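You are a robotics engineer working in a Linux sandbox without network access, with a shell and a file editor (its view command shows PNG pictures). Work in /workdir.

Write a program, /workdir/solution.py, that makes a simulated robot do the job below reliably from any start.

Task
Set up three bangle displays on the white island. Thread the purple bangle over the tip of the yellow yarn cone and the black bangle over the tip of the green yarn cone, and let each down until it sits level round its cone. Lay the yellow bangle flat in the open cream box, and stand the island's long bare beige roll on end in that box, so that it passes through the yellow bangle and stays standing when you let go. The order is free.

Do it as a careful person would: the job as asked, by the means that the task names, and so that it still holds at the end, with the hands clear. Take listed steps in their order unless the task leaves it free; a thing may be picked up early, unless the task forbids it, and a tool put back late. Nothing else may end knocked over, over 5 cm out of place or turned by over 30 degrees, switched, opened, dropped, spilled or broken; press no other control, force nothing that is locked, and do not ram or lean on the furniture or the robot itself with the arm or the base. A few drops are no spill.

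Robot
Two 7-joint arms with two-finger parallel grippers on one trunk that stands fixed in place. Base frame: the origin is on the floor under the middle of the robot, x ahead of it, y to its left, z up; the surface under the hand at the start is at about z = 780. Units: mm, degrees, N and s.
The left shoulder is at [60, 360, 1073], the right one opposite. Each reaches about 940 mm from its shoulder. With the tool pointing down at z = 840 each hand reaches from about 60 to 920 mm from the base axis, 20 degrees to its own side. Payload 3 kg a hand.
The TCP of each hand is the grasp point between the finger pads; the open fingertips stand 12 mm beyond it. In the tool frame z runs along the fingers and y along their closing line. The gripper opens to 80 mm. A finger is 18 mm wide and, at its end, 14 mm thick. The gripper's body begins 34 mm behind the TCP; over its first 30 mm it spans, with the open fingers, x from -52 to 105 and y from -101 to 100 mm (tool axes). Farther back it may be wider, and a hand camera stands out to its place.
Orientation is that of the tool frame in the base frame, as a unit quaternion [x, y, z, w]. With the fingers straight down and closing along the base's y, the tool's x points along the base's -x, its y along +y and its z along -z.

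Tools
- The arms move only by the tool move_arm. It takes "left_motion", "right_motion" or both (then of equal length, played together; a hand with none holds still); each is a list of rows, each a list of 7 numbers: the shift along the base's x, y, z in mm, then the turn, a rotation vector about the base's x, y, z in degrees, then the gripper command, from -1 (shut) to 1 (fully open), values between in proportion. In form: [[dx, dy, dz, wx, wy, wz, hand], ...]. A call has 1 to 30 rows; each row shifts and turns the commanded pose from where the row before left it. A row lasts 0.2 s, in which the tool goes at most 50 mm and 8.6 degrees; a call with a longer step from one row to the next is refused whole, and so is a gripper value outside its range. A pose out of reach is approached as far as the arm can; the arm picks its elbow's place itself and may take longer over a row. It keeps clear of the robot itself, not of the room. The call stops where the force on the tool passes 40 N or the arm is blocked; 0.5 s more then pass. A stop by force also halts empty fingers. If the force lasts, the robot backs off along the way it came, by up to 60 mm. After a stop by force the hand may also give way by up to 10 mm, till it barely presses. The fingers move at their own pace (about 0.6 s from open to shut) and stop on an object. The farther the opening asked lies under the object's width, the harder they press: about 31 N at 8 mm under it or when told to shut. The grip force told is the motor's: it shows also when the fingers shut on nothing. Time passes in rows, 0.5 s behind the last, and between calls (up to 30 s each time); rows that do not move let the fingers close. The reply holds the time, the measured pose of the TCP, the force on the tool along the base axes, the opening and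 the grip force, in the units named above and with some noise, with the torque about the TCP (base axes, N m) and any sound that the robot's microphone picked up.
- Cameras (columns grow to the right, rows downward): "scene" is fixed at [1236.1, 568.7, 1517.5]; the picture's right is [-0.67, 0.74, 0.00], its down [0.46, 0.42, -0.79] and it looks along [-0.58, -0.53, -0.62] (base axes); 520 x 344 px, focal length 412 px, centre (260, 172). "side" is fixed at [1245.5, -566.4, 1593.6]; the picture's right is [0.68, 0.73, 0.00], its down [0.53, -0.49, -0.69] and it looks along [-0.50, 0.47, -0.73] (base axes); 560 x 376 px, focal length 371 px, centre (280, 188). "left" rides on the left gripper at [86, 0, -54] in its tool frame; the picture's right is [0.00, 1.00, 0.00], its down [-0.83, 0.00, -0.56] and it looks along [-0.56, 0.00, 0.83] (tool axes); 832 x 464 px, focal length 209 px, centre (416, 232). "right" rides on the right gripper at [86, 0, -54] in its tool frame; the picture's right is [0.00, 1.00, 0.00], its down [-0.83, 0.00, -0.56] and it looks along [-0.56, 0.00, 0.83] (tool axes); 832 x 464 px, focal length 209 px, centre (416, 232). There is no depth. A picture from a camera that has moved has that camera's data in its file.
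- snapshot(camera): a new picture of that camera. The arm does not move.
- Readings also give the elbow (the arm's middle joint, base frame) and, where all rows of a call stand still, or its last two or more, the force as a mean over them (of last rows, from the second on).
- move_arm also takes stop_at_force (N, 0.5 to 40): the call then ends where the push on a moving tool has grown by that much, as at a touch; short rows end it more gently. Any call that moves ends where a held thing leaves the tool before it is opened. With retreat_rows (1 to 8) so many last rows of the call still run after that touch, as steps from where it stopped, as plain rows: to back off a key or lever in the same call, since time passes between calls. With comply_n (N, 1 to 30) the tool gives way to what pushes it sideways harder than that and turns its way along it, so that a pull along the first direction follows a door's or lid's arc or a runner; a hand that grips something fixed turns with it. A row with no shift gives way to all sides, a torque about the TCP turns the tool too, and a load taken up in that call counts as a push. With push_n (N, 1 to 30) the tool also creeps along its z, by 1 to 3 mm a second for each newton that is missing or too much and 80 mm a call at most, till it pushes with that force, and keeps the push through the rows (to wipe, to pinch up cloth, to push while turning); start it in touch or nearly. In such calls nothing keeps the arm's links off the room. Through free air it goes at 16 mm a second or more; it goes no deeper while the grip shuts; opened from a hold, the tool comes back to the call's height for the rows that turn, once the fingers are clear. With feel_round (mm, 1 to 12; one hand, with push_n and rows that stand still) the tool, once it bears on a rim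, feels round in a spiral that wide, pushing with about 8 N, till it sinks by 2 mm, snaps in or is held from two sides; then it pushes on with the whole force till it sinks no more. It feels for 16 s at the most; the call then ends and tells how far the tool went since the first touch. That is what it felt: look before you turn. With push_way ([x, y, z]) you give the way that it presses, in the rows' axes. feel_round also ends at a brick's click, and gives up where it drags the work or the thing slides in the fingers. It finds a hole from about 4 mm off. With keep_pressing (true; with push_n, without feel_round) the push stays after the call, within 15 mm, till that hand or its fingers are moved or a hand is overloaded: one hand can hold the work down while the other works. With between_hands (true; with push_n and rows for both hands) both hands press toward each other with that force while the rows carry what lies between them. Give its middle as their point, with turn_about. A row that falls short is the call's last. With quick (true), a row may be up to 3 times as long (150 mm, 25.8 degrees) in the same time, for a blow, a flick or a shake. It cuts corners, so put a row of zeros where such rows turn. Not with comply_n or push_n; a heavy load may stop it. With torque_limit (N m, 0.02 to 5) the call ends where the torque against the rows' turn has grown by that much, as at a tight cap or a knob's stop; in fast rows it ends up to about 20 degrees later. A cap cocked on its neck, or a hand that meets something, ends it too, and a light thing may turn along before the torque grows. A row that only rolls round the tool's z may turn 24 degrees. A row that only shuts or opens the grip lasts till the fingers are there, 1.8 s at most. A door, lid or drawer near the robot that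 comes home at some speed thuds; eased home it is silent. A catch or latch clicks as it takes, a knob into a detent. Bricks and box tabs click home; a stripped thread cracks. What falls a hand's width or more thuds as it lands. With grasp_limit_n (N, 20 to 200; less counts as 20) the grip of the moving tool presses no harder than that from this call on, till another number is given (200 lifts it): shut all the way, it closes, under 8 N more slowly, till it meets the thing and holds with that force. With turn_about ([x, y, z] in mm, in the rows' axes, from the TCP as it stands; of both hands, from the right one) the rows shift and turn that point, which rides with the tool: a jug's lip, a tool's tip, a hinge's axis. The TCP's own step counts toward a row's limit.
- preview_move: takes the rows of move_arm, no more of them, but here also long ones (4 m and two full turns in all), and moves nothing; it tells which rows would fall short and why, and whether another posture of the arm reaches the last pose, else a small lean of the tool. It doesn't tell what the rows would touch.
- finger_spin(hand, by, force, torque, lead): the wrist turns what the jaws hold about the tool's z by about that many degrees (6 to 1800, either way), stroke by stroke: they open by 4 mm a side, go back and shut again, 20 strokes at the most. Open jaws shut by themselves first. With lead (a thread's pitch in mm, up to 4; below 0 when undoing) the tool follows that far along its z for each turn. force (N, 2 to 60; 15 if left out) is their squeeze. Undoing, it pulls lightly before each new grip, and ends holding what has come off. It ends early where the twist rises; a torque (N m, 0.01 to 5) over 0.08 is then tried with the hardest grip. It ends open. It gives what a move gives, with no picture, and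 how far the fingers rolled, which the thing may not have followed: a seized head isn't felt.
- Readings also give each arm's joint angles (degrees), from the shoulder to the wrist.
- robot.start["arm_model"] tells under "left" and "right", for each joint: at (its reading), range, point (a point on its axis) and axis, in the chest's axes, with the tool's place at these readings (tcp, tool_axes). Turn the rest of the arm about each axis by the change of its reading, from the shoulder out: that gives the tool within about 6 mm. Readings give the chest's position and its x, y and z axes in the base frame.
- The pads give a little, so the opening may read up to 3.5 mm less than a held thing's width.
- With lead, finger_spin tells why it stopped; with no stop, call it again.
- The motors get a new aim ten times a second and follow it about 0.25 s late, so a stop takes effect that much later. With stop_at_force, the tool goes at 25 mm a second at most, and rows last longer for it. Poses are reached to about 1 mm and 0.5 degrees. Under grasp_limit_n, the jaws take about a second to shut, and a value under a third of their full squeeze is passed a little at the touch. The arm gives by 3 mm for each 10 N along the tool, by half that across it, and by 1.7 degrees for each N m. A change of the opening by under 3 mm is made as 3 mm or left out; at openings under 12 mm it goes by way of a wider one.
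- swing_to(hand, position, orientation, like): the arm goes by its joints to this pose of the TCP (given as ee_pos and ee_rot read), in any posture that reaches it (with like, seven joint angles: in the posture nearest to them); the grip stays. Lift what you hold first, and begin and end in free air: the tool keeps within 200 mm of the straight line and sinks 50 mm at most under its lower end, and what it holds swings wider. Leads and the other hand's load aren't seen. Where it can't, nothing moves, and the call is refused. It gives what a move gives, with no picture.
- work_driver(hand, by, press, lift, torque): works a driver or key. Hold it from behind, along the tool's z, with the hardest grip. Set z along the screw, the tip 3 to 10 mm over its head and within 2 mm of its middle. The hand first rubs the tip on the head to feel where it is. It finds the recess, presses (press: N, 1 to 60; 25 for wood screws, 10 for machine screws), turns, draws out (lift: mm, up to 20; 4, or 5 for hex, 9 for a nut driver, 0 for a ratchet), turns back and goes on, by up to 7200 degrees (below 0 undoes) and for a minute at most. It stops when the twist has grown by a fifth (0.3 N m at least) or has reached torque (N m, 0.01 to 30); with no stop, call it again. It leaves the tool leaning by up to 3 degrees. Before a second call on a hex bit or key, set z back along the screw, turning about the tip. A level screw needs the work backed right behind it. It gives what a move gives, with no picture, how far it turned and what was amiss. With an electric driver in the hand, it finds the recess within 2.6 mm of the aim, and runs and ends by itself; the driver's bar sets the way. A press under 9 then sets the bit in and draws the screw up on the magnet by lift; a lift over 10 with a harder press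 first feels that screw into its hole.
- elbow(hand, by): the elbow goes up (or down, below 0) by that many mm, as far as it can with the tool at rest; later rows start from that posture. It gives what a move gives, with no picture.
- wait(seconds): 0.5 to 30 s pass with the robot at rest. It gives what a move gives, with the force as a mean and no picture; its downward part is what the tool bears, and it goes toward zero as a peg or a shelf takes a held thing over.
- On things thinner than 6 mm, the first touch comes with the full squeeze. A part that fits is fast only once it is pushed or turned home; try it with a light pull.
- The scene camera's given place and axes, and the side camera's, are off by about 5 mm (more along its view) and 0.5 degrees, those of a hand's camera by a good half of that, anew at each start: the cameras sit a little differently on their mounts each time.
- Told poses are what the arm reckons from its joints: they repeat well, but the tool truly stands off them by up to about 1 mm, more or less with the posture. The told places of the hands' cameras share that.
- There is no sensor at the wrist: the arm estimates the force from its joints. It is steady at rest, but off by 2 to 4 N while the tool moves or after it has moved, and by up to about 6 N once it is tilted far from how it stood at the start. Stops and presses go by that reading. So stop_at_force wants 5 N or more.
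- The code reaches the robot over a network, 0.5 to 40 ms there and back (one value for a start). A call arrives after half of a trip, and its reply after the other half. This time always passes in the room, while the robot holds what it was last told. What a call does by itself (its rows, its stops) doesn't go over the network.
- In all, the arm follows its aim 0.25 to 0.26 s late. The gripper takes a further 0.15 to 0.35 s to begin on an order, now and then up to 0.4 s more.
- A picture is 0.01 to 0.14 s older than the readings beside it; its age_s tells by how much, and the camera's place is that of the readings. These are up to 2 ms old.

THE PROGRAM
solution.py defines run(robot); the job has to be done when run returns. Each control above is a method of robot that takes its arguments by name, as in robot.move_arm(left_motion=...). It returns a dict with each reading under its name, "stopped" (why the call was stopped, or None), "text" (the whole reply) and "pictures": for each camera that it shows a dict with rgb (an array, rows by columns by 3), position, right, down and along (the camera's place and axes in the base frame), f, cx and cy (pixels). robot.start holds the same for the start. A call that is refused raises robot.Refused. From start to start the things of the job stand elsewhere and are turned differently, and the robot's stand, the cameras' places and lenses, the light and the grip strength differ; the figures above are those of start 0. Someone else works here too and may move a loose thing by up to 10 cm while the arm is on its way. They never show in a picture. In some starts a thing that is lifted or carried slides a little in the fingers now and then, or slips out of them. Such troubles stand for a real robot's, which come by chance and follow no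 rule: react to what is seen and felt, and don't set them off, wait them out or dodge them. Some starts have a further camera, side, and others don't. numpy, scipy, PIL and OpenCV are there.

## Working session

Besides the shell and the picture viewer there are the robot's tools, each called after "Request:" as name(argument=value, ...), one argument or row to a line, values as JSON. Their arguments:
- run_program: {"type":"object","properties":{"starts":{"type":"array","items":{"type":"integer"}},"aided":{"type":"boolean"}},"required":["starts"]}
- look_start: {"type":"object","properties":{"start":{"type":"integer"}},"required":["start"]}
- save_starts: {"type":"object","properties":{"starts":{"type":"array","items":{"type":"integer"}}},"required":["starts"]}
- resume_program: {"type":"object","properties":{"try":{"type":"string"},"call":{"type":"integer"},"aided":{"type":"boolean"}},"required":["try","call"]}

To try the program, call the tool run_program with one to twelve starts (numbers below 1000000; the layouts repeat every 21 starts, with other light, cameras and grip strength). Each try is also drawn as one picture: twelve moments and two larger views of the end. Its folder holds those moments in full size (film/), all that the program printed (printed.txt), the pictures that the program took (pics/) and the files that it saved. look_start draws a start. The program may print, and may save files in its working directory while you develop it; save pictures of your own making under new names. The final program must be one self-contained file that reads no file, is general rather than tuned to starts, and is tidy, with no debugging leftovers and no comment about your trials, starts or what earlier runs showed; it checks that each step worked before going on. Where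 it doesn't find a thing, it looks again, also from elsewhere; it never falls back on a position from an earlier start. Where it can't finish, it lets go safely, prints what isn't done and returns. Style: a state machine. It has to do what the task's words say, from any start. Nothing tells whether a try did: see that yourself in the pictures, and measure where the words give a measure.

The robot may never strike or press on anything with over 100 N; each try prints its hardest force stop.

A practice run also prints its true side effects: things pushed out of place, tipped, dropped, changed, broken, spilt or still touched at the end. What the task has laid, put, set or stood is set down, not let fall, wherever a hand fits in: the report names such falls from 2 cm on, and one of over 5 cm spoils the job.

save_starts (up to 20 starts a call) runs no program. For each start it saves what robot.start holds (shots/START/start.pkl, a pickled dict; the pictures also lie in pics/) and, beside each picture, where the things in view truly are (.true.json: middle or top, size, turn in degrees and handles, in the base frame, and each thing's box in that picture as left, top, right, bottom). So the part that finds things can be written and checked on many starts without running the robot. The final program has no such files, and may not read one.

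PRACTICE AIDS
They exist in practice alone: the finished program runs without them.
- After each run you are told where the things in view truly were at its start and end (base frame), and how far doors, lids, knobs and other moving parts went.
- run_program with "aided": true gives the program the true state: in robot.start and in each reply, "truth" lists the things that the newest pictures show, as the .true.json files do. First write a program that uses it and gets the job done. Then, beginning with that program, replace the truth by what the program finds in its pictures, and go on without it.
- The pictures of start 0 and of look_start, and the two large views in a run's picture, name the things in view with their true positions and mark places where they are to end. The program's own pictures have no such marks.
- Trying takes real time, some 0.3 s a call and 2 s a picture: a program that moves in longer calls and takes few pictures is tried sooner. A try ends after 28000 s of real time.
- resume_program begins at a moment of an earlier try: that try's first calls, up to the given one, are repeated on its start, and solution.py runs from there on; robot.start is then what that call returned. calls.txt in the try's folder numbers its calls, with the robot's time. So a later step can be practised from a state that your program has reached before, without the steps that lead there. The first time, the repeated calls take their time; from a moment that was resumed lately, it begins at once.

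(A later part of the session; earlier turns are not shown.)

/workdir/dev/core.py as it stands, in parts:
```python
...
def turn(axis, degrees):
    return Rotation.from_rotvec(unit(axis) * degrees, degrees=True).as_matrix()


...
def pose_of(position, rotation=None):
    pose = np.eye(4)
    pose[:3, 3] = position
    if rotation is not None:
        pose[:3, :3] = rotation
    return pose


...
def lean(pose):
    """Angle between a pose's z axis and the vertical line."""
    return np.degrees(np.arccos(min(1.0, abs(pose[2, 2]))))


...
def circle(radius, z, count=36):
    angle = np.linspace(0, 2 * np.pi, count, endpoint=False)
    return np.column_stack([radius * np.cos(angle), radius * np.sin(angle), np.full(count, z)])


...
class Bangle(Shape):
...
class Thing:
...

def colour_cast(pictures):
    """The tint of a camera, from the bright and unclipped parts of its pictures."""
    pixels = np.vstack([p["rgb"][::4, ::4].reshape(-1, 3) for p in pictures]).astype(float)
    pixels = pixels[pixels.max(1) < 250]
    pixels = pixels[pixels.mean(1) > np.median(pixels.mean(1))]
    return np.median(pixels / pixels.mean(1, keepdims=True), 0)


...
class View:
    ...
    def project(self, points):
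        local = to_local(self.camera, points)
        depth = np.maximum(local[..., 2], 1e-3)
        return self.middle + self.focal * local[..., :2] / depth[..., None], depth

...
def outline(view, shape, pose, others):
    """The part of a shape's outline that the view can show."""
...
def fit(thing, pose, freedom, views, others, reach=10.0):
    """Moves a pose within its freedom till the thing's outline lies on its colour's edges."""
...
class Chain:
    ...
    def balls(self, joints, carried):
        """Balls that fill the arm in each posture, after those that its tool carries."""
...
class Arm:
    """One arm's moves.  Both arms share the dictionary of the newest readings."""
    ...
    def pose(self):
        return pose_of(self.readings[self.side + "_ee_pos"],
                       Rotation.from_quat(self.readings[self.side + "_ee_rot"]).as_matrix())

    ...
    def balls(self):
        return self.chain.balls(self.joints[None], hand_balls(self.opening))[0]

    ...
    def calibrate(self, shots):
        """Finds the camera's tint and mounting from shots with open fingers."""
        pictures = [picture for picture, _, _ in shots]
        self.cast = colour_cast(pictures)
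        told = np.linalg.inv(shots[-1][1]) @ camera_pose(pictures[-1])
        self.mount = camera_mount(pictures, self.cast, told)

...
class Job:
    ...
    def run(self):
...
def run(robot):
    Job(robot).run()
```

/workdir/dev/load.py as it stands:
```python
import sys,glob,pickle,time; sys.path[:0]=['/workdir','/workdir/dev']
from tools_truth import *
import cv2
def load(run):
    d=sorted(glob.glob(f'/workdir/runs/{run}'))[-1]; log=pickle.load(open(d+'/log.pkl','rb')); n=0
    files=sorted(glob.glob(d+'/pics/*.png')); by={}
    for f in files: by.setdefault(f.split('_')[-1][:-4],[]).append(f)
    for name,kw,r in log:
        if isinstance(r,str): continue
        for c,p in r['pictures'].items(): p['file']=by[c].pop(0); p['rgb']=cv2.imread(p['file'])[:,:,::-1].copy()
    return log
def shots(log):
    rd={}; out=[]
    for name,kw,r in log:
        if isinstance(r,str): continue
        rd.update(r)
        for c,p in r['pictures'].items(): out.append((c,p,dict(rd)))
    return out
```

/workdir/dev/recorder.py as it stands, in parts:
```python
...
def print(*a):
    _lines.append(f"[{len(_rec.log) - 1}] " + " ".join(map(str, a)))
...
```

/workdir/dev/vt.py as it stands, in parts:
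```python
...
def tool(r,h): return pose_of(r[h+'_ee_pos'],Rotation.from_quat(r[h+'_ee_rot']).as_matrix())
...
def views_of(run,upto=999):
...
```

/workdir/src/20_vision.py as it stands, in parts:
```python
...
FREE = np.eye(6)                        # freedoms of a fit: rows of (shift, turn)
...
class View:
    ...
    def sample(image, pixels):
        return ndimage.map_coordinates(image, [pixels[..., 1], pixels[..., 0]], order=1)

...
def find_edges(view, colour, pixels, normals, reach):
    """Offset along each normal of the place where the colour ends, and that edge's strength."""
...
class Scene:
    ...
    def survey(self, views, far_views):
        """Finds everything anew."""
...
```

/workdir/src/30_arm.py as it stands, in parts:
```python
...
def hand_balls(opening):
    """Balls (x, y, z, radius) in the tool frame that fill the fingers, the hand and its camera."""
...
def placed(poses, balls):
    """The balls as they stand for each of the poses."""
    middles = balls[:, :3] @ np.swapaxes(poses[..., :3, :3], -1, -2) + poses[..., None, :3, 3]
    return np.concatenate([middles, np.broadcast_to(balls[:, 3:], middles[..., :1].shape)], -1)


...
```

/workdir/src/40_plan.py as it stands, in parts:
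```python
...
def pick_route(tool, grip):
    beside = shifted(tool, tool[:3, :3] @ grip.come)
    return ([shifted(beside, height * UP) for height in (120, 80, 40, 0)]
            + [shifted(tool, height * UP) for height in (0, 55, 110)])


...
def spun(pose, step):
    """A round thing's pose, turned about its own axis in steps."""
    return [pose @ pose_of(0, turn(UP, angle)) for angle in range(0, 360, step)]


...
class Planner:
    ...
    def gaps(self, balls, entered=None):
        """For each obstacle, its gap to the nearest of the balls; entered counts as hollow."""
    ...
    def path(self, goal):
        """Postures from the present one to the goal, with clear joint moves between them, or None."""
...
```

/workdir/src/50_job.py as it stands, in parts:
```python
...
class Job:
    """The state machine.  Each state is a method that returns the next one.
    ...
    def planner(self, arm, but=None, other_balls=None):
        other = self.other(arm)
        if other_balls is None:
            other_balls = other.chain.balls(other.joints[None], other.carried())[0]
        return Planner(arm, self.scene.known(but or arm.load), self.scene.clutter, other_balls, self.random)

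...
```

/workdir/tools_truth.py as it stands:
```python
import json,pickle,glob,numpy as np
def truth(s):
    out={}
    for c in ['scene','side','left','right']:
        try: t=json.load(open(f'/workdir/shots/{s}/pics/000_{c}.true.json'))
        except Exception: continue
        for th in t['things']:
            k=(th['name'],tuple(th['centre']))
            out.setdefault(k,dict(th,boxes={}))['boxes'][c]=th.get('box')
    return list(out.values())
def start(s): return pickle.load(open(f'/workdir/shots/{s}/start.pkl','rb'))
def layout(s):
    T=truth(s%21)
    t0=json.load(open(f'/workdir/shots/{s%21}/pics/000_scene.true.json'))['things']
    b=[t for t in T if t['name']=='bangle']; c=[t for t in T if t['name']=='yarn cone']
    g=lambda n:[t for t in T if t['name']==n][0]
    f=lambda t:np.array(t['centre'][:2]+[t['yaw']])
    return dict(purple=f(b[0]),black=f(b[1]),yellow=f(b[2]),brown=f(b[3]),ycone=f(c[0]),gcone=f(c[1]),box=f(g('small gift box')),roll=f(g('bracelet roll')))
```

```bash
    for g in J.goals:
        t0=time.time(); p=J.plan(g)
        if not p: print('  NO PLAN',g); continue
        c,arm,grip,picks=p; pl=J.place_options(arm,g,grip,grip.in_hand)
        yaw=lambda o:np.degrees(np.arctan2(*(o.route[4][1::-1,0]+o.route[4][1::-1,2]))).round()
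        print(f'  {g.thing.name} {arm.side} grip{[x is grip for x in g.grips].index(True)} pick {picks[0].cost:.1f} yaw {yaw(picks[0])} place {pl[0].cost:.1f} yaw {yaw(pl[0])}',pl[0].joints[4].round(),f'{time.time()-t0:.1f}s')
        g.thing.pose=S.pose_of(g.place)
EOF
python3 /tmp/p.py 42 43 44 45 46 47 > /tmp/o1 2>&1 & python3 /tmp/p.py 48 49 50 51 52 > /tmp/o2 2>&1; wait; cat /tmp/o1 /tmp/o2
```

```text
42 [1.2, 1.1, 0.6, 1.2, 1.6, 0.4, 0.4, 0.2] [780, 780, 780, 801, 788, 788, 788, 788] 3.0s
  purple bangle left grip2 pick 1.4 yaw 65.0 place 2.2 yaw 30.0 [ 26.  57.  -0.  67. -59.  44. -84.] 0.9s
  NO PLAN the black bangle level round the green cone
  yellow bangle right grip0 pick 1.0 yaw -9.0 place 2.7 yaw -30.0 [  17.   62.   -1.   60.    1.   57. -134.] 2.4s
  cream roll right grip4 pick 0.4 yaw -73.0 place 0.6 yaw -60.0 [ 32.  61.  -0.  63. -89.  91. -55.] 3.5s
43 [3.9, 3.2, 3.6, 5.6, 4.0, 3.8, 4.6, 4.1] [780, 780, 780, 801, 788, 788, 788, 788] 2.7s
  purple bangle left grip2 pick 1.5 yaw 62.0 place 2.2 yaw 15.0 [ 28.  64.  -1.  56. -54.  36. -99.] 0.8s
  black bangle right grip1 pick 2.5 yaw -16.0 place 2.6 yaw -60.0 [ 16.  31.   1. 106. -52.  47. -65.] 1.0s
  yellow bangle left grip0 pick 1.0 yaw -12.0 place 2.8 yaw 60.0 [ 31.  61.   1.  63.  -1.  56. -88.] 1.4s
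  cream roll right grip4 pick 0.5 yaw -115.0 place 0.7 yaw 0.0 [  35.   32.   -3.  112. -141.   60.  -20.] 3.6s
44 [1.5, 0.6, 1.1, 0.8, 0.9, 0.8, 1.0, 0.9] [780, 780, 780, 801, 788, 788, 788, 788] 2.8s
  purple bangle left grip2 pick 1.4 yaw 59.0 place 2.2 yaw 30.0 [ 13.  62.  -1.  59. -56.  36. -97.] 1.4s
  black bangle right grip2 pick 1.6 yaw 66.0 place 2.1 yaw -45.0 [ 23.  36.  -3. 101. -67.  43. -63.] 1.2s
  yellow bangle right grip0 pick 1.1 yaw -71.0 place 2.7 yaw 0.0 [  24.   40.    4.  103.   -4.   37. -150.] 2.6s
  cream roll right grip4 pick 0.4 yaw -103.0 place 0.7 yaw 75.0 [ 12.  29.   1. 120. 114.  75.  28.] 3.3s
45 [1.0, 1.9, 3.7, 1.7, 1.9, 3.4, 3.2, 3.7] [780, 780, 780, 801, 788, 788, 788, 788] 2.7s
  purple bangle left grip2 pick 1.4 yaw 77.0 place 2.1 yaw 45.0 [ 33.  33.  -0. 105. -64.  51. -56.] 1.4s
  black bangle right grip2 pick 1.6 yaw 51.0 place 2.2 yaw -30.0 [ 26.  41.   1.  92. -70.  40. -70.] 1.1s
  yellow bangle left grip0 pick 0.9 yaw 50.0 place 3.2 yaw 105.0 [ 25.  67.  -2.  52.   2.  61. -52.] 0.9s
  cream roll left grip8 pick 0.7 yaw 90.0 place 0.7 yaw -90.0 [ 8. 53.  3. 74. 94. 81. 53.] 3.2s
46 [0.2, 2.3, 0.7, 0.9, 1.3, 1.3, 1.2, 2.1] [780, 780, 780, 801, 788, 788, 788, 788] 2.6s
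  purple bangle left grip2 pick 1.4 yaw 83.0 place 2.2 yaw 30.0 [ 30.  62.  -0.  58. -55.  49. -86.] 1.0s
  black bangle right grip2 pick 1.5 yaw -31.0 place 2.1 yaw -60.0 [ 31.  32.  -2. 106. -56.  58. -52.] 1.2s
  yellow bangle left grip0 pick 1.0 yaw 64.0 place 2.8 yaw 60.0 [ 29.  53.   2.  78.  -2.  49. -88.] 2.3s
  cream roll left grip4 pick 1.6 yaw 90.0 place 0.7 yaw -75.0 [ 18.  38.   2. 103. 117.  69.  33.] 3.3s
47 [0.7, 1.5, 2.2, 1.3, 1.5, 1.5, 1.6, 2.1] [780, 780, 780, 801, 788, 788, 788, 788] 2.9s
  purple bangle left grip2 pick 1.5 yaw 47.0 place 2.2 yaw 0.0 [ 26.  49.  -1.  81. -71.  19. -91.] 1.1s
  black bangle right grip2 pick 1.5 yaw -59.0 place 2.4 yaw 75.0 [12. 60. -2. 61. 57. 52. 82.] 0.8s
  yellow bangle left grip0 pick 0.9 yaw 5.0 place 2.8 yaw -15.0 [  28.   54.   10.   77.  -11.   50. -154.] 2.5s
  cream roll left grip8 pick 0.7 yaw 105.0 place 0.7 yaw -105.0 [18. 46.  2. 85. 92. 86. 48.] 3.8s
48 [2.3, 1.6, 2.6, 1.7, 2.3, 2.8, 3.0, 2.3] [780, 780, 780, 801, 788, 788, 788, 788] 2.7s
  purple bangle left grip2 pick 1.6 yaw -99.0 place 2.1 yaw 60.0 [ 22.  46.  -1.  83. -56.  59. -64.] 1.2s
  black bangle right grip2 pick 1.5 yaw -53.0 place 2.2 yaw -45.0 [  1.  61.  -1.  60. -56.  37. -95.] 0.5s
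  yellow bangle right grip0 pick 1.1 yaw -12.0 place 2.7 yaw -15.0 [  13.   37.    1.  108.   -1.   35. -150.] 2.2s
  cream roll right grip4 pick 0.4 yaw -5.0 place 0.5 yaw -45.0 [  33.   31.   -2.  117. -101.   82.  -32.] 3.8s
49 [2.5, 2.2, 0.7, 2.1, 1.3, 2.0, 1.5, 1.9] [780, 780, 780, 801, 788, 788, 788, 788] 2.8s
  purple bangle left grip2 pick 1.7 yaw 64.0 place 2.2 yaw -30.0 [  33.   66.    1.   59.  -17.    9. -162.] 1.6s
  black bangle right grip2 pick 1.6 yaw 94.0 place 2.1 yaw -60.0 [  2.  52.  -1.  75. -60.  46. -78.] 1.0s
  yellow bangle left grip2 pick 1.3 yaw 81.0 place 4.6 yaw -30.0 [  18.   77.   13.   42.  -13.   41. -184.] 1.7s
  cream roll right grip8 pick 0.7 yaw -90.0 place 1.1 yaw 45.0 [ 13.  53.  14.  70. 138.  36.  24.] 3.3s
50 [1.0, 1.1, 2.0, 2.7, 1.8, 2.0, 1.7, 2.3] [780, 780, 780, 801, 788, 788, 788, 788] 2.7s
  purple bangle left grip0 pick 1.7 yaw 9.0 place 2.6 yaw 15.0 [  10.   53.   -0.   73.  -17.   34. -143.] 0.8s
  black bangle right grip2 pick 1.8 yaw -130.0 place 2.1 yaw -75.0 [ 14.  52.  -1.  72. -51.  66. -65.] 1.0s
  yellow bangle left grip1 pick 1.1 yaw 6.0 place 2.6 yaw 0.0 [  24.   64.   -1.   60.   -6.   45. -153.] 1.4s
  cream roll right grip4 pick 0.5 yaw -89.0 place 0.8 yaw 75.0 [ 15.  59.   7.  67. 107.  60.  47.] 3.5s
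51 [1.1, 2.8, 0.2, 2.8, 0.1, 1.4, 0.8, 1.8] [780, 780, 780, 801, 788, 788, 788, 788] 2.7s
  purple bangle left grip2 pick 1.5 yaw 36.0 place 2.1 yaw 45.0 [ 16.  49.  -1.  79. -62.  45. -76.] 1.2s
  black bangle right grip2 pick 1.4 yaw -53.0 place 2.1 yaw -75.0 [ 10.  28.  -2. 112. -62.  53. -52.] 1.7s
  yellow bangle left grip1 pick 1.2 yaw 118.0 place 2.6 yaw -15.0 [  27.   65.   -0.   59.   -3.   44. -166.] 1.6s
  cream roll right grip4 pick 0.4 yaw 40.0 place 0.8 yaw 90.0 [13. 60. -1. 66. 98. 80. 54.] 3.5s
52 [3.1, 2.9, 3.0, 2.4, 3.4, 3.3, 3.8, 2.3] [780, 780, 780, 801, 788, 788, 788, 788] 2.8s
  purple bangle left grip2 pick 1.6 yaw -57.0 place 2.1 yaw 75.0 [ 17.  25.  -2. 118. -58.  56. -47.] 1.2s
  black bangle right grip2 pick 1.6 yaw 156.0 place 2.1 yaw -75.0 [  6.  36.  -3. 100. -60.  52. -59.] 1.3s
  yellow bangle left grip0 pick 0.9 yaw 63.0 place 2.7 yaw 0.0 [  27.   45.    3.   94.   -3.   42. -148.] 2.0s
  cream roll right grip4 pick 0.4 yaw -3.0 place 0.7 yaw 105.0 [15. 46.  1. 90. 90. 89. 44.] 3.5s
```

```bash
cd /workdir; cat > /tmp/q.py <<'EOF'
import sys; sys.path[:0]=['/workdir/dev']
exec(open('/workdir/dev/vt.py').read()); import core as S
class R: pass
V,F,rd=views_of('009_start42'); r=R(); r.start=rd; J=S.Job(r); J.scene.survey(V,F); C=J.scene.clutter
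H=(C.solid*np.arange(1,C.SIZE[2]+1)).max(2)
print('     ',''.join(f'{int(-(C.LOW[1]+10*j)/10):3d}' for j in range(38,14,-1)))
for i in range(54,20,-2): print(f'{int(C.LOW[0]+10*i):5d}',''.join(f'{H[i,j]:3d}' if H[i,j] else '  .' for j in range(38,14,-1)))
t=J.goals[1].thing; P=J.planner(J.arms[1],but=t)
for g in S.OUTSIDE_GRIPS:
    tools=np.array(S.spun(t.pose,15))@np.linalg.inv(g.in_hand); rt=np.array([S.pick_route(x,g) for x in tools])
    G=P.gaps(S.placed(rt,S.hand_balls(80))).min(1); print(G[:,1].round().astype(int)); print(G[:,7].round().astype(int))
EOF
python3 /tmp/q.py
```

```text
       47 48 49 50 51 52 53 54 55 56 57 58 59 60 61 62 63 64 65 66 67 68 69 70
 1020   .  .  .  .  .  .  1  1  1  1  1  2  2 11 13 13 13 14 13 11  9  7  .  .
 1000   .  .  .  .  .  .  2  4  4  6 17 45 45 45 45 45 17 16 14 11  2  .  1  .
  980   .  .  .  .  .  7  7  7  9 45 45 45 45 45 45 14 14 12  8  8  .  .  .  .
  960   .  .  .  .  . 10 10 12 45 45 45 17 17 17 17 15 15 15 13  7 10  9  7  .
  940   .  .  .  .  .  8 45 45 45 45 45 45 45 45 45 17 13 12  9  7  .  .  .  .
  920   .  .  .  .  . 45 45 45 45 45 45 45 45 18 17 16 15 10 10  .  .  .  .  .
  900   .  .  . 45  . 45 45 45 45 45 45 45 45 16 45 16 14  .  .  .  .  .  .  .
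  880   .  .  . 45 41  4  4  2  . 45 45 45 45 35 45 16  .  .  .  .  .  .  .  .
  860   .  .  .  . 40  5  4  4  .  .  4 37 37 37 37  3  2 33 32  .  .  .  .  .
  840   .  .  .  .  .  8  7  6  5  5  5 39 39 39 39 38 37 36 35  .  .  .  .  .
  820   .  .  .  .  .  7  7  6  6  5  5  3 41 41 40 39 38 37 36 35  .  .  .  .
  800   .  .  .  .  .  .  .  .  .  .  .  .  .  .  .  .  .  .  .  .  .  .  .  .
  780   .  .  .  .  .  4  4  4  4  3  3  2  1  1  .  .  .  .  .  .  .  .  .  .
  760   .  .  .  .  .  .  2  3  3  2  2  1  1  .  .  .  .  .  .  .  .  .  .  .
  740   .  .  .  .  .  .  3  3  4  3  2  2  1  1  .  .  .  .  .  .  .  .  .  .
  720   .  .  .  .  .  .  2  2  1  1  1  1  1  .  .  .  .  .  .  .  .  .  .  .
  700   .  .  .  .  .  .  .  .  .  .  .  .  .  .  .  .  .  .  .  .  .  .  .  .
[ -1   6  23  46  56  44  36  33  37  46  59  41  18   4  -3 -14 -12 -10 -12 -17 -10 -12 -15 -13]
[-11 -21 -33 -27 -33 -23 -26 -46 -60 -73 -39 -33 -32 -22  -6  10  23  19  14  14  18  10   0  -5]
[ -2   9  30  55  66  61  57  56  58  62  64  49  25   6  -4 -17 -27 -29 -33 -42 -29 -30 -27 -15]
[-18 -22 -35 -29 -36 -35 -44 -55 -75 -83 -45 -55 -37 -15  -1  12  30  34  32  32  27  15   1 -18]
[ -1  12  35  57  66  78  76  76  76  75  64  55  30   8  -5 -19 -36 -43 -44 -60 -38 -43 -34 -16]
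[-18 -20 -31 -35 -37 -37 -55 -65 -73 -83 -58 -56 -31 -16  -4  13  31  39  35  36  26  18   1 -10]
```

Request:
run_program(
  starts=[64,63],
  aided=true,
)

```text
start 64: the program ran to its end; ended at 1057 s after 695 calls; force stops 0; side effects: bracelet stand roll1 was dropped, not set down; picture: runs/010_start64/film.png
truly, at the start (base frame, mm): bangle middle [879.0, 341.0, 788.0], turned 30.0 degrees; yarn cone middle [859.0, -2.0, 847.0], turned 136.0 degrees; bangle middle [914.0, -408.0, 788.0], turned 104.0 degrees; yarn cone middle [711.0, -244.0, 847.0], turned 115.0 degrees; bangle middle [789.0, 135.0, 788.0], turned -108.0 degrees; small gift box middle [717.0, -43.0, 802.0], turned -21.0 degrees; bracelet roll middle [519.0, -148.0, 801.0], turned 65.0 degrees; bangle middle [628.0, -400.0, 788.0], turned -90.0 degrees; island bracelet drawer middle [616.0, 358.0, 653.0], slid to 0.0 (shut 0.0, open 336.0)
truly, at the end (base frame, mm): bangle middle [861.0, -2.0, 877.0], turned -29.0 degrees; yarn cone middle [862.0, -3.0, 847.0], turned 135.0 degrees; bangle middle [711.0, -244.0, 876.0], turned 55.0 degrees; yarn cone middle [711.0, -245.0, 847.0], turned 115.0 degrees; bangle middle [719.0, -42.0, 792.0], turned -53.0 degrees; small gift box middle [717.0, -43.0, 802.0], turned -21.0 degrees; bracelet roll middle [624.0, 164.0, 801.0], turned -130.0 degrees; snap press lever middle [888.0, -590.0, 1100.0], turned to -0.0 degrees (shut 0.0, open 48.0)
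truly, parts that move: island bracelet drawer slides from 0 (shut) to 336 (open) mm: 0 at the start, 0 to 0 on the way, 0 at the end; snap press lever turns from 0 (shut) to 48 (open) degrees: -0 at the start, -0 to -0 on the way, -0 at the end; snap press ram slides from 0 (shut) to 40 (open) mm: -0 at the start, -0 to -0 on the way, -0 at the end; hat stretcher crank turns from 0 (shut) to 360 (open) degrees: 0 at the start, 0 to 0 on the way, 0 at the end; island shell drawer slides from 0 (shut) to 336 (open) mm: 0 at the start, 0 to 0 on the way, 0 at the end; hat stretcher block slides from -22 (shut) to 0 (open) mm: 0 at the start, 0 to 0 on the way, 0 at the end; island ribbon drawer slides from 0 (shut) to 336 (open) mm: 0 at the start, 0 to 0 on the way, 0 at the end; hat stretcher nut slides from -1 (shut) to 26 (open) mm: 0 at the start, 0 to 0 on the way, 0 at the end
[66] Setback: the purple bangle did not go down into its place.
[68] Setback: there is no clear way for the left arm.
[265] Setback: there is no clear way for the right arm.
[267] Setback: there is no clear way for the right arm.
[311] Setback: there is no clear way for the right arm.
[356] Setback: the cream roll does not sit in the fingers as it should.
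[394] Setback: there is no clear way for the left arm.
[435] Setback: the cream roll does not sit in the fingers as it should.
[473] Setback: the cream roll does not sit in the fingers as it should.
[510] Setback: there is no clear way for the left arm.
[512] Setback: the cream roll is not in the left hand.
[573] Setback: the cream roll is not in the right hand.
[623] Setback: the cream roll does not sit in the fingers as it should.
[670] Setback: the cream roll does not sit in the fingers as it should.
[695] Not done: the purple bangle level round the yellow cone.
[695] Not done: the roll on end in the box, through the yellow bangle.

start 63: the program ran to its end; ended at 816 s after 513 calls; force stops 0; side effects: none; picture: runs/010_start63/film.png
truly, at the start (base frame, mm): bangle middle [768.0, 373.0, 788.0], turned -121.0 degrees; yarn cone middle [837.0, 61.0, 847.0], turned -102.0 degrees; bangle middle [821.0, -458.0, 788.0], turned 64.0 degrees; yarn cone middle [778.0, -323.0, 847.0], turned 38.0 degrees; bangle middle [518.0, -50.0, 788.0], turned 95.0 degrees; small gift box middle [804.0, -147.0, 802.0], turned 91.0 degrees; bracelet roll middle [637.0, -35.0, 801.0], turned 107.0 degrees; bangle middle [615.0, -400.0, 788.0], turned -90.0 degrees; island shell drawer middle [616.0, -55.0, 653.0], slid to 0.0 (shut 0.0, open 336.0)
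truly, at the end (base frame, mm): bangle middle [836.0, 61.0, 876.0], turned 168.0 degrees; yarn cone middle [837.0, 61.0, 847.0], turned -101.0 degrees; bangle middle [821.0, -458.0, 788.0], turned 64.0 degrees; yarn cone middle [778.0, -323.0, 847.0], turned 38.0 degrees; bangle middle [805.0, -149.0, 792.0], turned 62.0 degrees; small gift box middle [804.0, -147.0, 802.0], turned 91.0 degrees; bracelet roll middle [586.0, 33.0, 801.0], turned 102.0 degrees; snap press lever middle [888.0, -590.0, 1100.0], turned to -0.0 degrees (shut 0.0, open 48.0)
truly, parts that move: island shell drawer slides from 0 (shut) to 336 (open) mm: 0 at the start, 0 to 0 on the way, 0 at the end; snap press lever turns from 0 (shut) to 48 (open) degrees: -0 at the start, -0 to -0 on the way, -0 at the end; snap press ram slides from 0 (shut) to 40 (open) mm: -0 at the start, -0 to -0 on the way, -0 at the end; island bracelet drawer slides from 0 (shut) to 336 (open) mm: 0 at the start, 0 to 0 on the way, 0 at the end; hat stretcher crank turns from 0 (shut) to 360 (open) degrees: 0 at the start, 0 to 0 on the way, 0 at the end; hat stretcher block slides from -22 (shut) to 0 (open) mm: 0 at the start, 0 to 0 on the way, 0 at the end; island ribbon drawer slides from 0 (shut) to 336 (open) mm: 0 at the start, 0 to 0 on the way, 0 at the end
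[66] Setback: the purple bangle did not go down into its place.
[68] Setback: there is no clear way for the left arm.
[169] Setback: there is no clear way for the right arm.
[199] Setback: there is no clear way for the right arm.
[227] Setback: there is no clear way for the right arm.
[257] Setback: there is no clear way for the right arm.
[294] Setback: the cream roll does not sit in the fingers as it should.
[333] Setback: the cream roll does not sit in the fingers as it should.
[370] Setback: the yellow bangle is not where it was.
[402] Setback: there is no clear way for the right arm.
[432] Setback: there is no clear way for the right arm.
[463] Setback: there is no clear way for the right arm.
[494] Setback: there is no clear way for the left arm.
[513] Not done: the black bangle level round the green cone.
[513] Not done: the roll on end in the box, through the yellow bangle.
```

```bash
cd /workdir; cat > dev/trace.py <<'EOF'
import sys,glob,pickle,numpy as np
np.set_printoptions(suppress=True,precision=1,linewidth=220)
d=sorted(glob.glob(f'/workdir/runs/{sys.argv[1]}'))[-1]; log=pickle.load(open(d+'/log.pkl','rb'))
a,b=map(int,sys.argv[2].split('-')); pat=sys.argv[3] if len(sys.argv)>3 else None
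for i,(n,kw,r) in enumerate(log):
    if not a<=i<=b or (n=='wait' and b-a>3): continue
    if isinstance(r,str): print(i,n,'REFUSED',r[:200]); continue
    if n=='snapshot':
        print(i,'snap',kw['camera'],[(t['name'][:6],*map(int,t['centre']),t.get('tilt')) for t in r.get('truth',[]) if pat and any(p in t['name'] for p in pat.split(',')) and (t['centre'][2]>790 or pat.endswith('!'))]); continue
    h=kw.get('hand') or ('left' if 'left_motion' in kw else 'right')
    m=kw.get(h+'_motion'); mv=f"d{np.sum(m,0)[:3]} r{np.linalg.norm(np.sum(m,0)[3:6]):.1f} F{kw.get('stop_at_force','')}" if m else ''
    print(i,n[:5],h[0],mv,np.array(r[h+'_ee_pos']),'w',r[h+'_gripper_width'],'f',np.array(r[h+'_ft_force']),np.array(r[h+'_joint angles']).round() if n=='swing_to' else '',(r['stopped'] or '')[14:110])
EOF
head -22 runs/010_start64/states.txt | tr '\n' ' '; echo; python3 dev/trace.py 010_start64 28-68 bangle,cone
```

```text
  <begin 0-2 cpu 0.0 >   <survey 2-27 cpu 3.8 >   <choose 27-27 cpu 0.8 left purple bangle OnCone cost 1.5>   <reach 27-39 cpu 0.2 >   <grasp 39-43 cpu 0.1 >   <carry 43-45 cpu 0.2 cost 1.9>   <lower 45-66 cpu 0.6 > [66] Setback: the purple bangle did not go down into its place.   <recover 66-68 cpu 0.0 >   <carry 68-68 cpu 0.0 cost 1.9> [68] Setback: there is no clear way for the left arm.   <recover 68-69 cpu 0.0 >   <let_go 69-73 cpu 0.0 >   <recover 73-77 cpu 0.0 >   <survey 77-97 cpu 3.9 >   <choose 97-97 cpu 1.6 left purple bangle OnCone cost 2.3>   <reach 97-109 cpu 0.4 >   <grasp 109-113 cpu 0.1 >   <carry 113-114 cpu 0.1 cost 3.4>   <lower 114-128 cpu 0.6 >   <release 128-135 cpu 0.1 >   <choose 135-135 cpu 0.9 right black bangle OnCone cost 3.6> 
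28 swing l  [ 716.9  376.  1238.8] w 80.0 f [ 0.2 -0.9 -0.4] [  13.    2.   -9.  102.  -34.   52. -128.] 
29 swing l  [ 859.8  315.8 1072. ] w 80.0 f [ 0.1  0.2 -2. ] [ 10.  37.  -0.  75. -56.  55. -78.] 
30 swing l  [865.2 314.9 917.3] w 80.0 f [ 0.4 -1.8  0.3] [ 11.  52.  -1.  69. -55.  55. -79.] 
32 snap left [('yarn c', 859, -2, 847, 0), ('yarn c', 711, -244, 847, 0)]
33 move_ l d[ -1.2   0.  -80.5] r0.1 F [864.  315.1 836.8] w 80.0 f [ 0.2  0.1 -0.4]  
35 snap left [('yarn c', 859, -2, 847, 0), ('yarn c', 711, -244, 847, 0)]
36 move_ l d[ -0.4  -0.4 -39.7] r0.1 F6 [863.8 315.  796.8] w 80.0 f [-0.4 -0.4  0. ]  
38 snap left [('yarn c', 859, -2, 847, 0), ('yarn c', 711, -244, 847, 0)]
39 move_ l d[13.2 21.9 -0.3] r0.1 F6 [877.  336.6 796.4] w 80.0 f [-1.3 -1.2 -0.2]  
40 move_ l d[0. 0. 0.] r0.0 F [876.7 336.7 796.1] w 71.5 f [-0.4 -0.4 -0.7]  
41 move_ l d[  0.   0. 110.] r0.0 F [876.8 336.7 906.9] w 71.5 f [ 0.3 -0.5 -0.5]  
43 snap left [('bangle', 881, 344, 899, 0), ('yarn c', 859, -2, 847, 0), ('yarn c', 711, -244, 847, 0)]
44 swing l  [ 845.5   -8.3 1041.2] w 71.5 f [-1.6  0.   0.1] [ 31.  50.   0.  63. -78.  47. -74.] 
45 swing l  [847.1  -7.6 963. ] w 71.5 f [ 0.5 -0.8 -0.8] [ 31.  57.  -0.  60. -77.  47. -74.] 
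47 snap left [('bangle', 856, -4, 958, 17), ('yarn c', 859, -2, 847, 0), ('yarn c', 711, -244, 847, 0)]
48 move_ l d[-2.9 -1.1 -2.1] r4.6 F [843.2  -8.3 961.4] w 71.5 f [-0.4  0.6 -0.3]  
49 move_ l d[  0.9  -0.4 -47.4] r0.5 F6 [844.2  -8.6 913.5] w 71.5 f [-1.1 -1.   0.6]  
51 snap left [('bangle', 854, -4, 909, 22), ('yarn c', 859, -2, 847, 0), ('yarn c', 711, -244, 847, 0)]
52 move_ l d[  0.4  -0.  -48.8] r0.3 F5 [844.8  -7.7 899. ] w 71.5 f [-0.7 -0.8  0.6]   8 (left hand): the force on the tool changed by as much as was asked; the commanded pose now li
53 move_ l d[ -0.2  -0.9 -34.2] r0.3 F7 [844.9  -8.1 898.4] w 71.5 f [-0.7 -0.6  1.3]   4 (left hand): the force on the tool changed by as much as was asked; the commanded pose now li
54 move_ l d[ 0.   0.  15.4] r0.0 F [843.8  -8.6 913.4] w 71.5 f [-0.5  0.2  0. ]  
55 move_ l d[ 0.8 -0.   0.4] r0.1 F6 [845.5  -8.4 912.9] w 71.5 f [-0.6 -0.1  0.6]  
57 snap left [('bangle', 855, -4, 910, 22), ('yarn c', 859, -2, 847, 0), ('yarn c', 711, -244, 847, 0)]
58 move_ l d[ -1.   -0.2 -49.6] r0.2 F5 [845.4  -8.  898.3] w 71.5 f [-0.9  0.3  0.5]   7 (left hand): the force on the tool changed by as much as was asked; the commanded pose now li
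59 move_ l d[ -1.   -0.6 -33.8] r0.1 F7 [845.2  -8.  898.3] w 71.5 f [-0.4  1.2  0.9]   3 (left hand): the force on the tool changed by as much as was asked; the commanded pose now li
60 move_ l d[ 0.   0.  15.2] r0.0 F [844.8  -7.8 913.1] w 71.5 f [ 0.9 -0.2  0.6]  
61 move_ l d[-0.4 -0.8  0.4] r0.2 F6 [844.   -9.5 913.9] w 71.5 f [ 0.4 -0.6  1.3]  
63 snap left [('bangle', 854, -5, 909, 22), ('yarn c', 859, -2, 847, 0), ('yarn c', 711, -244, 847, 0)]
64 move_ l d[  0.5   0.9 -49. ] r0.2 F5 [845.2  -8.  898.2] w 71.5 f [0.1 0.2 0.4]   7 (left hand): the force on the tool changed by as much as was asked; the commanded pose now li
65 move_ l d[ -0.7  -0.5 -33.6] r0.2 F7 [845.1  -8.  898.2] w 71.5 f [-0.3  0.3  1. ]   3 (left hand): the force on the tool changed by as much as was asked; the commanded pose now li
66 move_ l d[ 0.   0.  15.4] r0.0 F [844.8  -9.3 912. ] w 71.5 f [-0.5 -0.2 -0.1]  
68 move_ l d[  0.   0. 110.] r0.0 F10 [ 844.9   -8.6 1022.8] w 71.5 f [-1.4  0.3 -1.4]  
```

```bash
cd /workdir; cat > dev/replay.py <<'EOF'
import sys; sys.path[:0]=['/workdir','/workdir/dev']
import numpy as np, cv2, time, importlib
from load import *
import core as S
np.set_printoptions(suppress=True,precision=1,linewidth=220)
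class Ctx:
    """All hand views of a recorded run, with truth."""
    def __init__(s,run):
        s.log=log=load(run); rd=dict(log[0][2]); s.rd0=dict(rd); s.at={}; s.reads={}
        for i,(n,kw,r) in enumerate(log):
            if isinstance(r,str): continue
            rd.update(r); s.reads[i]=dict(rd)
            if n=='snapshot': s.at[i]=kw['camera']
        s.arms={h:S.Arm(None,h,dict(s.rd0)) for h in('left','right')}
        for h,a in s.arms.items(): a.calibrate([s.shot(i) for i in [i for i,c in s.at.items() if c==h][:3]])
    def go(s,i):
        for a in s.arms.values(): a.readings.update(s.reads[i])
    def shot(s,i):
        s.go(i); h=s.at[i]; a=s.arms[h]; return s.log[i][2]['pictures'][h],a.pose,a.opening
    def view(s,i):
        sh=s.shot(i); h=s.at[i]; v=s.arms[h].view(sh,s.arms['left' if h=='right' else 'right'].balls()); v.rgb=sh[0]['rgb']; v.tool=sh[1]; return v
    def truth(s,i,name): return [t for t in s.log[i][2].get('truth',[]) if name in t['name']]
def draw(view,T,Sc=2,crop=None):
    im=cv2.resize(view.rgb,None,fx=Sc,fy=Sc,interpolation=cv2.INTER_CUBIC)
    m=cv2.resize(view.clear,None,fx=Sc,fy=Sc)<.5; im[m]=im[m]*.7
    for t in T:
        if t.pose is None: continue
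        P,N=S.outline(view,t.shape,t.pose,[o for o in T if o is not t and o.pose is not None])
        for u in view.project(P)[0]: cv2.circle(im,tuple(((u+.5)*Sc).astype(int).tolist()),1,(255,0,0),-1)
    if crop: im=im[int(crop[1]*Sc):int(crop[3]*Sc),int(crop[0]*Sc):int(crop[2]*Sc)]
    return im
def save(ims,cols):
    while len(ims)%cols: ims.append(0*ims[0])
    cv2.imwrite('/workdir/v/fit.png',np.vstack([np.hstack(ims[i:i+cols]) for i in range(0,len(ims),cols)])[:,:,::-1])
class Player:
    class Refused(Exception): pass
    class End(Exception): pass
    def __init__(s,run,upto=10**9): s.log=load(run); s.start=s.log[0][2]; s.i=0; s.upto=min(upto,len(s.log)-1)
    def __getattr__(s,name):
        def f(**kw):
            if s.i>=s.upto: raise Player.End()
            s.i+=1; n,k,r=s.log[s.i]
            if n!=name: print('diverged at',s.i,n,name); raise Player.End()
            if isinstance(r,str): raise s.Refused(r)
            return r
        return f
def replay(run,upto=10**9):
    p=Player(run,upto); J=S.Job(p)
    try: J.run()
    except Player.End: pass
    return J
EOF
cat > /tmp/a.py <<'EOF'
import sys; sys.path[:0]=['/workdir/dev']
from replay import *
C=Ctx('010_start64'); ims=[]
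for i in (38,43,47,51):
    v=C.view(i); t=S.Thing('purple','bangle',S.Bangle()); tr=min(C.truth(i,'bangle'),key=lambda x:np.linalg.norm(x['centre']-v.tool[:3,3])); print(i,{k:x for k,x in tr.items() if k!='box'})
    best=None
    for pitch in(-30,-15,0,15,30):
        f=S.fit(t,S.pose_of(tr['centre'],S.turn(v.tool[:3,1],pitch)),S.FREE,[v],[],10); print('  ',pitch,f.pose[:3,3],round(S.lean(f.pose),1),f.pose[:3,2]*57,round(f.support,2),f.seen)
        if best is None or f.support>best.support: best=f
    t.pose=best.pose; ims.append(draw(v,[t],3,(296,140,536,400)))
save(ims,2)
EOF
python3 /tmp/a.py
```

```text
38 {'name': 'bangle', 'centre': [879.0, 341.0, 788.0], 'size': [78.0, 78.0, 16.0], 'yaw': 30.0, 'tilt': 0, 'foot_top_z': [780.0, 796.0]}
   -30 [879.7 340.2 787.1] 3.7 [ 3.1 -1.8 56.9] 1.0 416
   -15 [879.3 340.1 787.1] 2.6 [ 1.2 -2.3 56.9] 1.0 416
   0 [879.2 340.1 787.1] 2.9 [ 0.5 -2.8 56.9] 0.99 416
   15 [879.4 339.4 786.9] 6.7 [ 1.5 -6.5 56.6] 0.97 415
   30 [878.9 338.4 787. ] 11.6 [ -1.2 -11.4  55.8] 0.91 415
43 {'name': 'bangle', 'centre': [881.0, 344.0, 899.0], 'size': [78.0, 78.0, 16.0], 'yaw': 35.0, 'tilt': 0, 'foot_top_z': [891.0, 907.0]}
   -30 [883.3 346.4 897. ] 22.4 [13.9 16.7 52.7] 0.86 393
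   -15 [883.1 346.4 896.9] 21.8 [13.  16.7 52.9] 0.86 392
   0 [882.3 345.6 896.3] 16.0 [ 9.1 12.8 54.8] 0.8 393
   15 [881.8 344.8 896.1] 10.7 [ 6.7  8.2 56. ] 0.77 392
   30 [881.7 344.7 893. ] 7.1 [-3.9 -5.9 56.6] 0.67 385
47 {'name': 'bangle', 'centre': [856.0, -4.0, 958.0], 'size': [78.0, 78.0, 16.0], 'yaw': 0.0, 'tilt': 17, 'foot_top_z': [936.0, 980.0]}
   -30 [860.3  -2.5 957.2] 5.2 [ 4.7  2.2 56.8] 0.81 391
   -15 [860.2  -2.4 957.1] 4.9 [ 3.9  2.9 56.8] 0.81 391
   0 [859.5  -2.  956.5] 4.6 [-0.7  4.5 56.8] 0.78 390
   15 [858.2  -2.7 955.7] 8.2 [-8.2  0.6 56.4] 0.7 392
   30 [857.6  -3.  955.8] 11.3 [-11.1  -1.3  55.9] 0.67 392
51 {'name': 'bangle', 'centre': [854.0, -4.0, 909.0], 'size': [78.0, 78.0, 16.0], 'yaw': -1.0, 'tilt': 22, 'foot_top_z': [883.0, 935.0]}
   -30 [857.4  -3.3 909. ] 2.1 [ 1.4 -1.6 57. ] 0.82 390
   -15 [857.4  -3.2 908.9] 1.8 [ 1.2 -1.4 57. ] 0.82 390
   0 [857.3  -3.1 908.9] 1.3 [ 0.5 -1.2 57. ] 0.82 391
   15 [856.7  -2.9 908.1] 4.5 [-4.4 -1.  56.8] 0.78 391
   30 [855.3  -3.6 907.2] 14.7 [-13.6  -5.1  55.1] 0.69 392
```

View /workdir/v/fit.png

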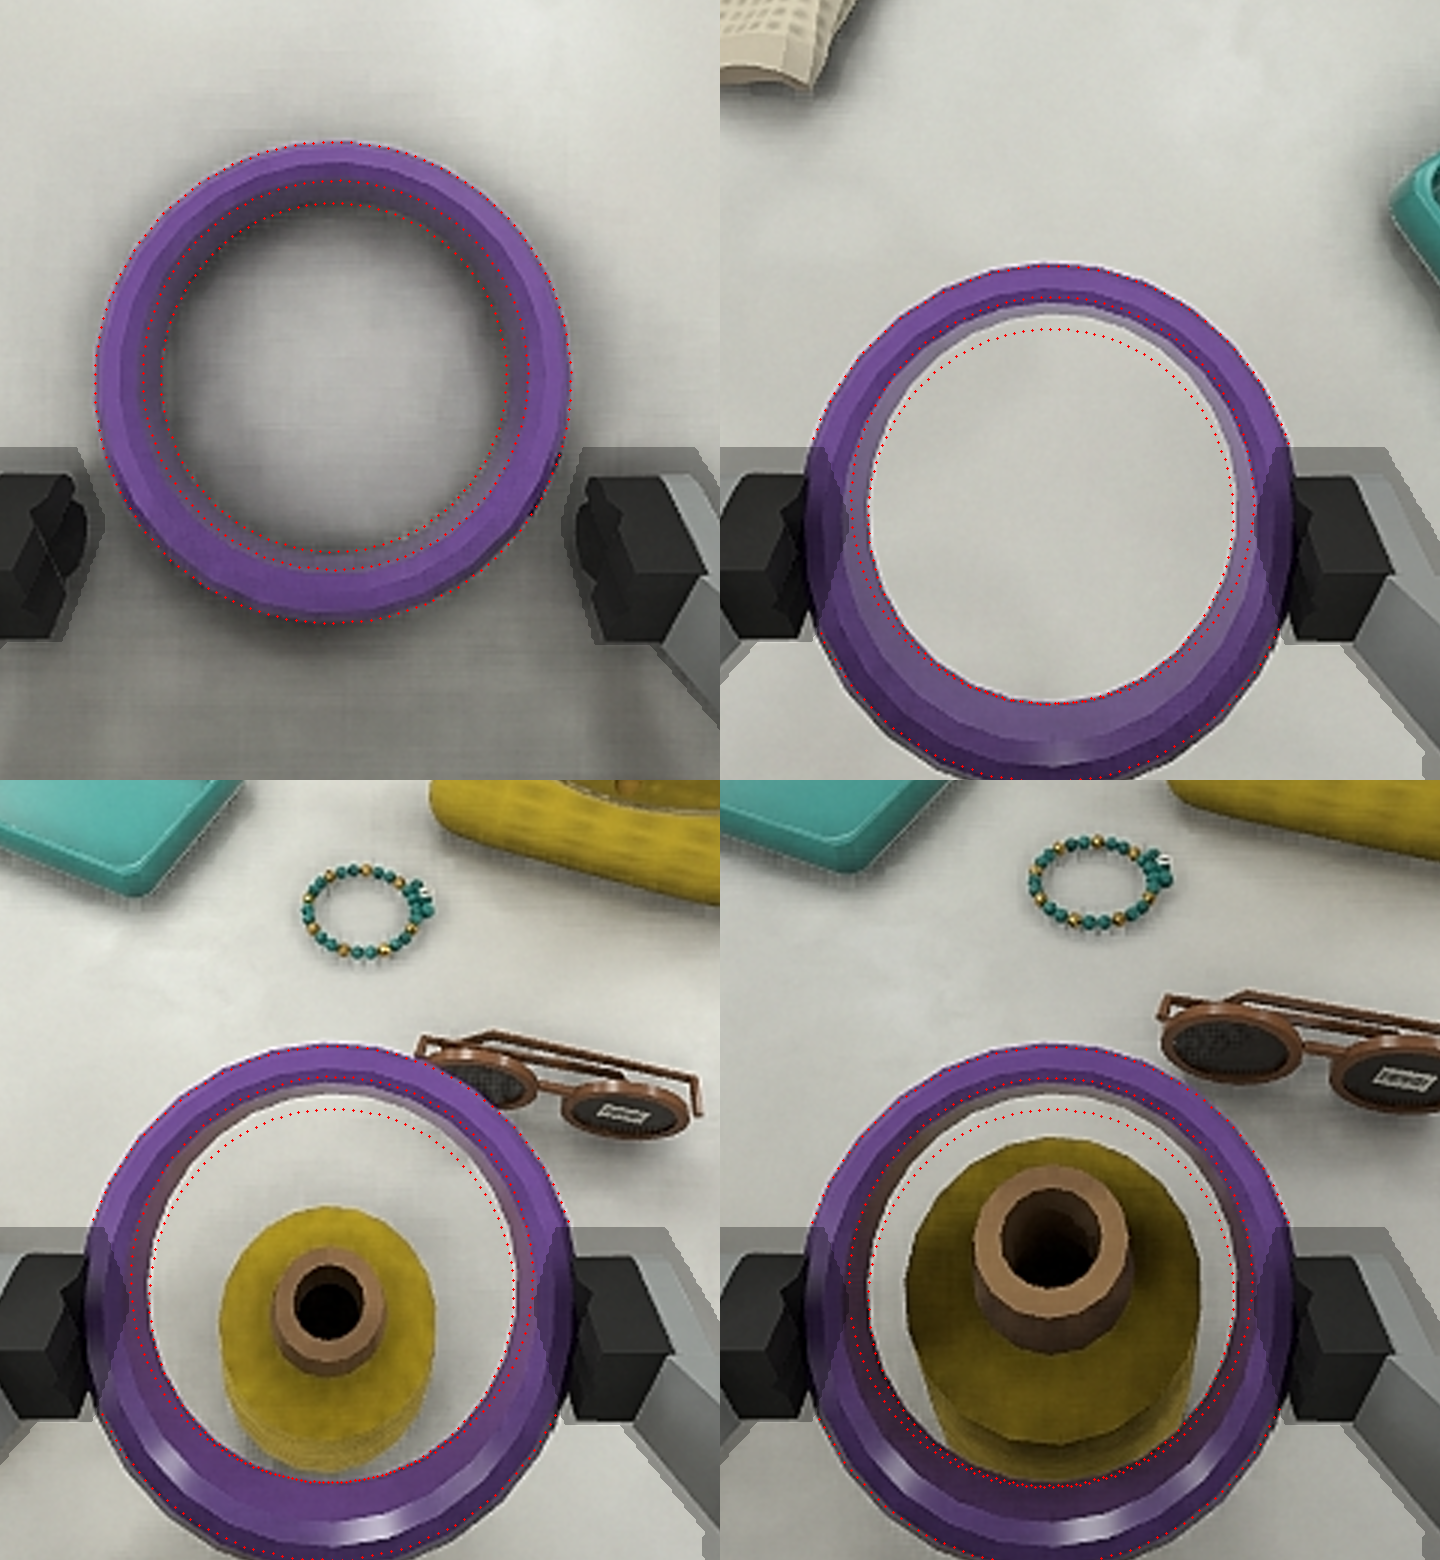

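```bash
cd /workdir; cat > dev/cases.py <<'EOF'
from replay import *
def cases(runs,kind,maxd=260):
    """(run, i, view, colour, truth) of close views"""
    out=[]
    for run in runs:
        C=Ctx(run); L=layout(int(run.split('start')[1]))
        for i,h in C.at.items():
            if h not in('left','right'): continue
            cam=C.log[i][2]['pictures'][h]['position']; v=None
            for t in C.truth(i,kind):
                if np.linalg.norm(t['centre']-cam)>maxd: continue
                v=v or C.view(i); out.append((run,i,v,t,C))
    return out
def colour_of(v,pts,cols):
    u=v.project(pts)[0]; sc=[(v.sample(v.maps[c],u)*v.sample(v.clear,u)).mean() for c in cols]; return cols[int(np.argmax(sc))],max(sc)
def residuals(t,pose,v,others=(),w=4):
    P,N=S.outline(v,t.shape,pose,others); u,d=v.project(P); m,st=S.find_edges(v,t.colour,u,N,w); ok=st>.16
    return m[ok]*d[ok]/v.focal,P[ok]
EOF
cat > /tmp/a.py <<'EOF'
import sys; sys.path[:0]=['/workdir/dev']
from cases import *
from scipy.optimize import minimize
K=[]
for run,i,v,tr,C in cases(['010_start64','010_start63'],'bangle',200):
    if tr['tilt']>1 or 800<tr['centre'][2]<880 or tr['centre'][2]==792: continue
    c,s=colour_of(v,S.circle(35,4)+tr['centre'],['purple','black','yellow'])
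    if s>.5: K.append((i,v,c,np.array(tr['centre'])))
print(len(K),[(k[0],k[2][0]) for k in K])
B=S.Bangle()
def setp(x,hole):
    B.points=np.vstack([S.circle(r,z,48) for r,z in((x[0],-8),(x[1],-x[2]),(x[1],x[2]),(x[0],8))]); B.holes=()
def cost(x,show=False):
    setp(x,0); tot=[]
    for i,v,c,p in K:
        t=S.Thing(c,'b',B); f=S.fit(t,S.pose_of(p),S.FREE[:3],[v],[],4); r,_=residuals(t,f.pose,v); tot.append(np.mean(np.minimum(r**2,.6))+.01*(f.pose[2,3]-p[2])**2)
        if show:
            g=S.fit(t,f.pose,S.FREE,[v],[],5); print(i,c,f.pose[:3,3]-p,round(np.sqrt(np.mean(r**2)),2),round(f.support,2),'free',round(S.lean(g.pose),1),g.pose[:3,3]-p)
    return np.mean(tot)
r=minimize(cost,[36.5,38.7,3.],method='Nelder-Mead',options=dict(initial_simplex=[[36.5,38.7,3],[35,38.7,3],[36.5,38,3],[36.5,38.7,1]],maxfev=45)); print(r.x.tolist(),r.fun); cost(r.x,True)
EOF
python3 /tmp/a.py
```

```text
16 [(35, 'p'), (38, 'p'), (43, 'p'), (143, 'b'), (146, 'b'), (151, 'b'), (222, 'y'), (230, 'y'), (235, 'y'), (240, 'y'), (35, 'p'), (38, 'p'), (43, 'p'), (135, 'y'), (140, 'y'), (144, 'y')]
[36.821467534486025, 37.68853202767572, 2.373836725965435] 0.0539807239847346
35 purple [-0.1 -0.4  1.3] 0.09 1.0 free 1.8 [-0.  -0.4  1.3]
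38 purple [ 0.1 -0.8  0.6] 0.12 1.0 free 1.3 [ 0.1 -0.7  0.7]
43 purple [ 0.3 -0.1 -0.8] 0.11 1.0 free 1.7 [ 0.3 -0.2 -0.5]
143 black [-0.3 -0.9  1.3] 0.1 1.0 free 1.9 [-0.3 -0.9  1.5]
146 black [-0.1 -0.9  1.1] 0.21 0.9 free 0.5 [-0.1 -0.8  1.1]
151 black [-0.3 -0.3  0.2] 0.18 1.0 free 1.5 [-0.3 -0.2  0.3]
222 yellow [ 0.5 -0.6  0.6] 0.07 1.0 free 0.3 [ 0.5 -0.6  0.6]
230 yellow [1.5 0.2 0.9] 0.15 1.0 free 0.8 [1.6 0.1 1. ]
235 yellow [ 0.6 -0.  -0.3] 0.76 0.9 free 3.0 [ 1.3 -0.  -1.4]
240 yellow [0.7 1.  0.1] 0.11 1.0 free 1.0 [ 0.9  1.2 -0.2]
35 purple [ 0.1 -0.3  1.5] 0.09 1.0 free 1.3 [ 0.1 -0.3  1.6]
38 purple [-0.  -0.2  1. ] 0.12 1.0 free 1.0 [-0.  -0.1  1.1]
43 purple [ 0.1 -0.  -0.7] 0.13 1.0 free 2.2 [ 0.  -0.1 -0.4]
135 yellow [-0.7  0.  -1.3] 0.39 1.0 free 2.0 [-0.2 -0.2 -0.5]
140 yellow [-0.2  0.4  0.7] 0.38 0.91 free 1.5 [ 0.9 -0.3  2. ]
144 yellow [-0.4  1.1 -2.1] 0.58 0.85 free 2.5 [ 1.  -0.3 -0.3]
numpy/_core/fromnumeric.py:3860: RuntimeWarning: Mean of empty slice.
  return _methods._mean(a, axis=axis, dtype=dtype,
numpy/_core/_methods.py:144: RuntimeWarning: invalid value encountered in scalar divide
  ret = ret.dtype.type(ret / rcount)
```

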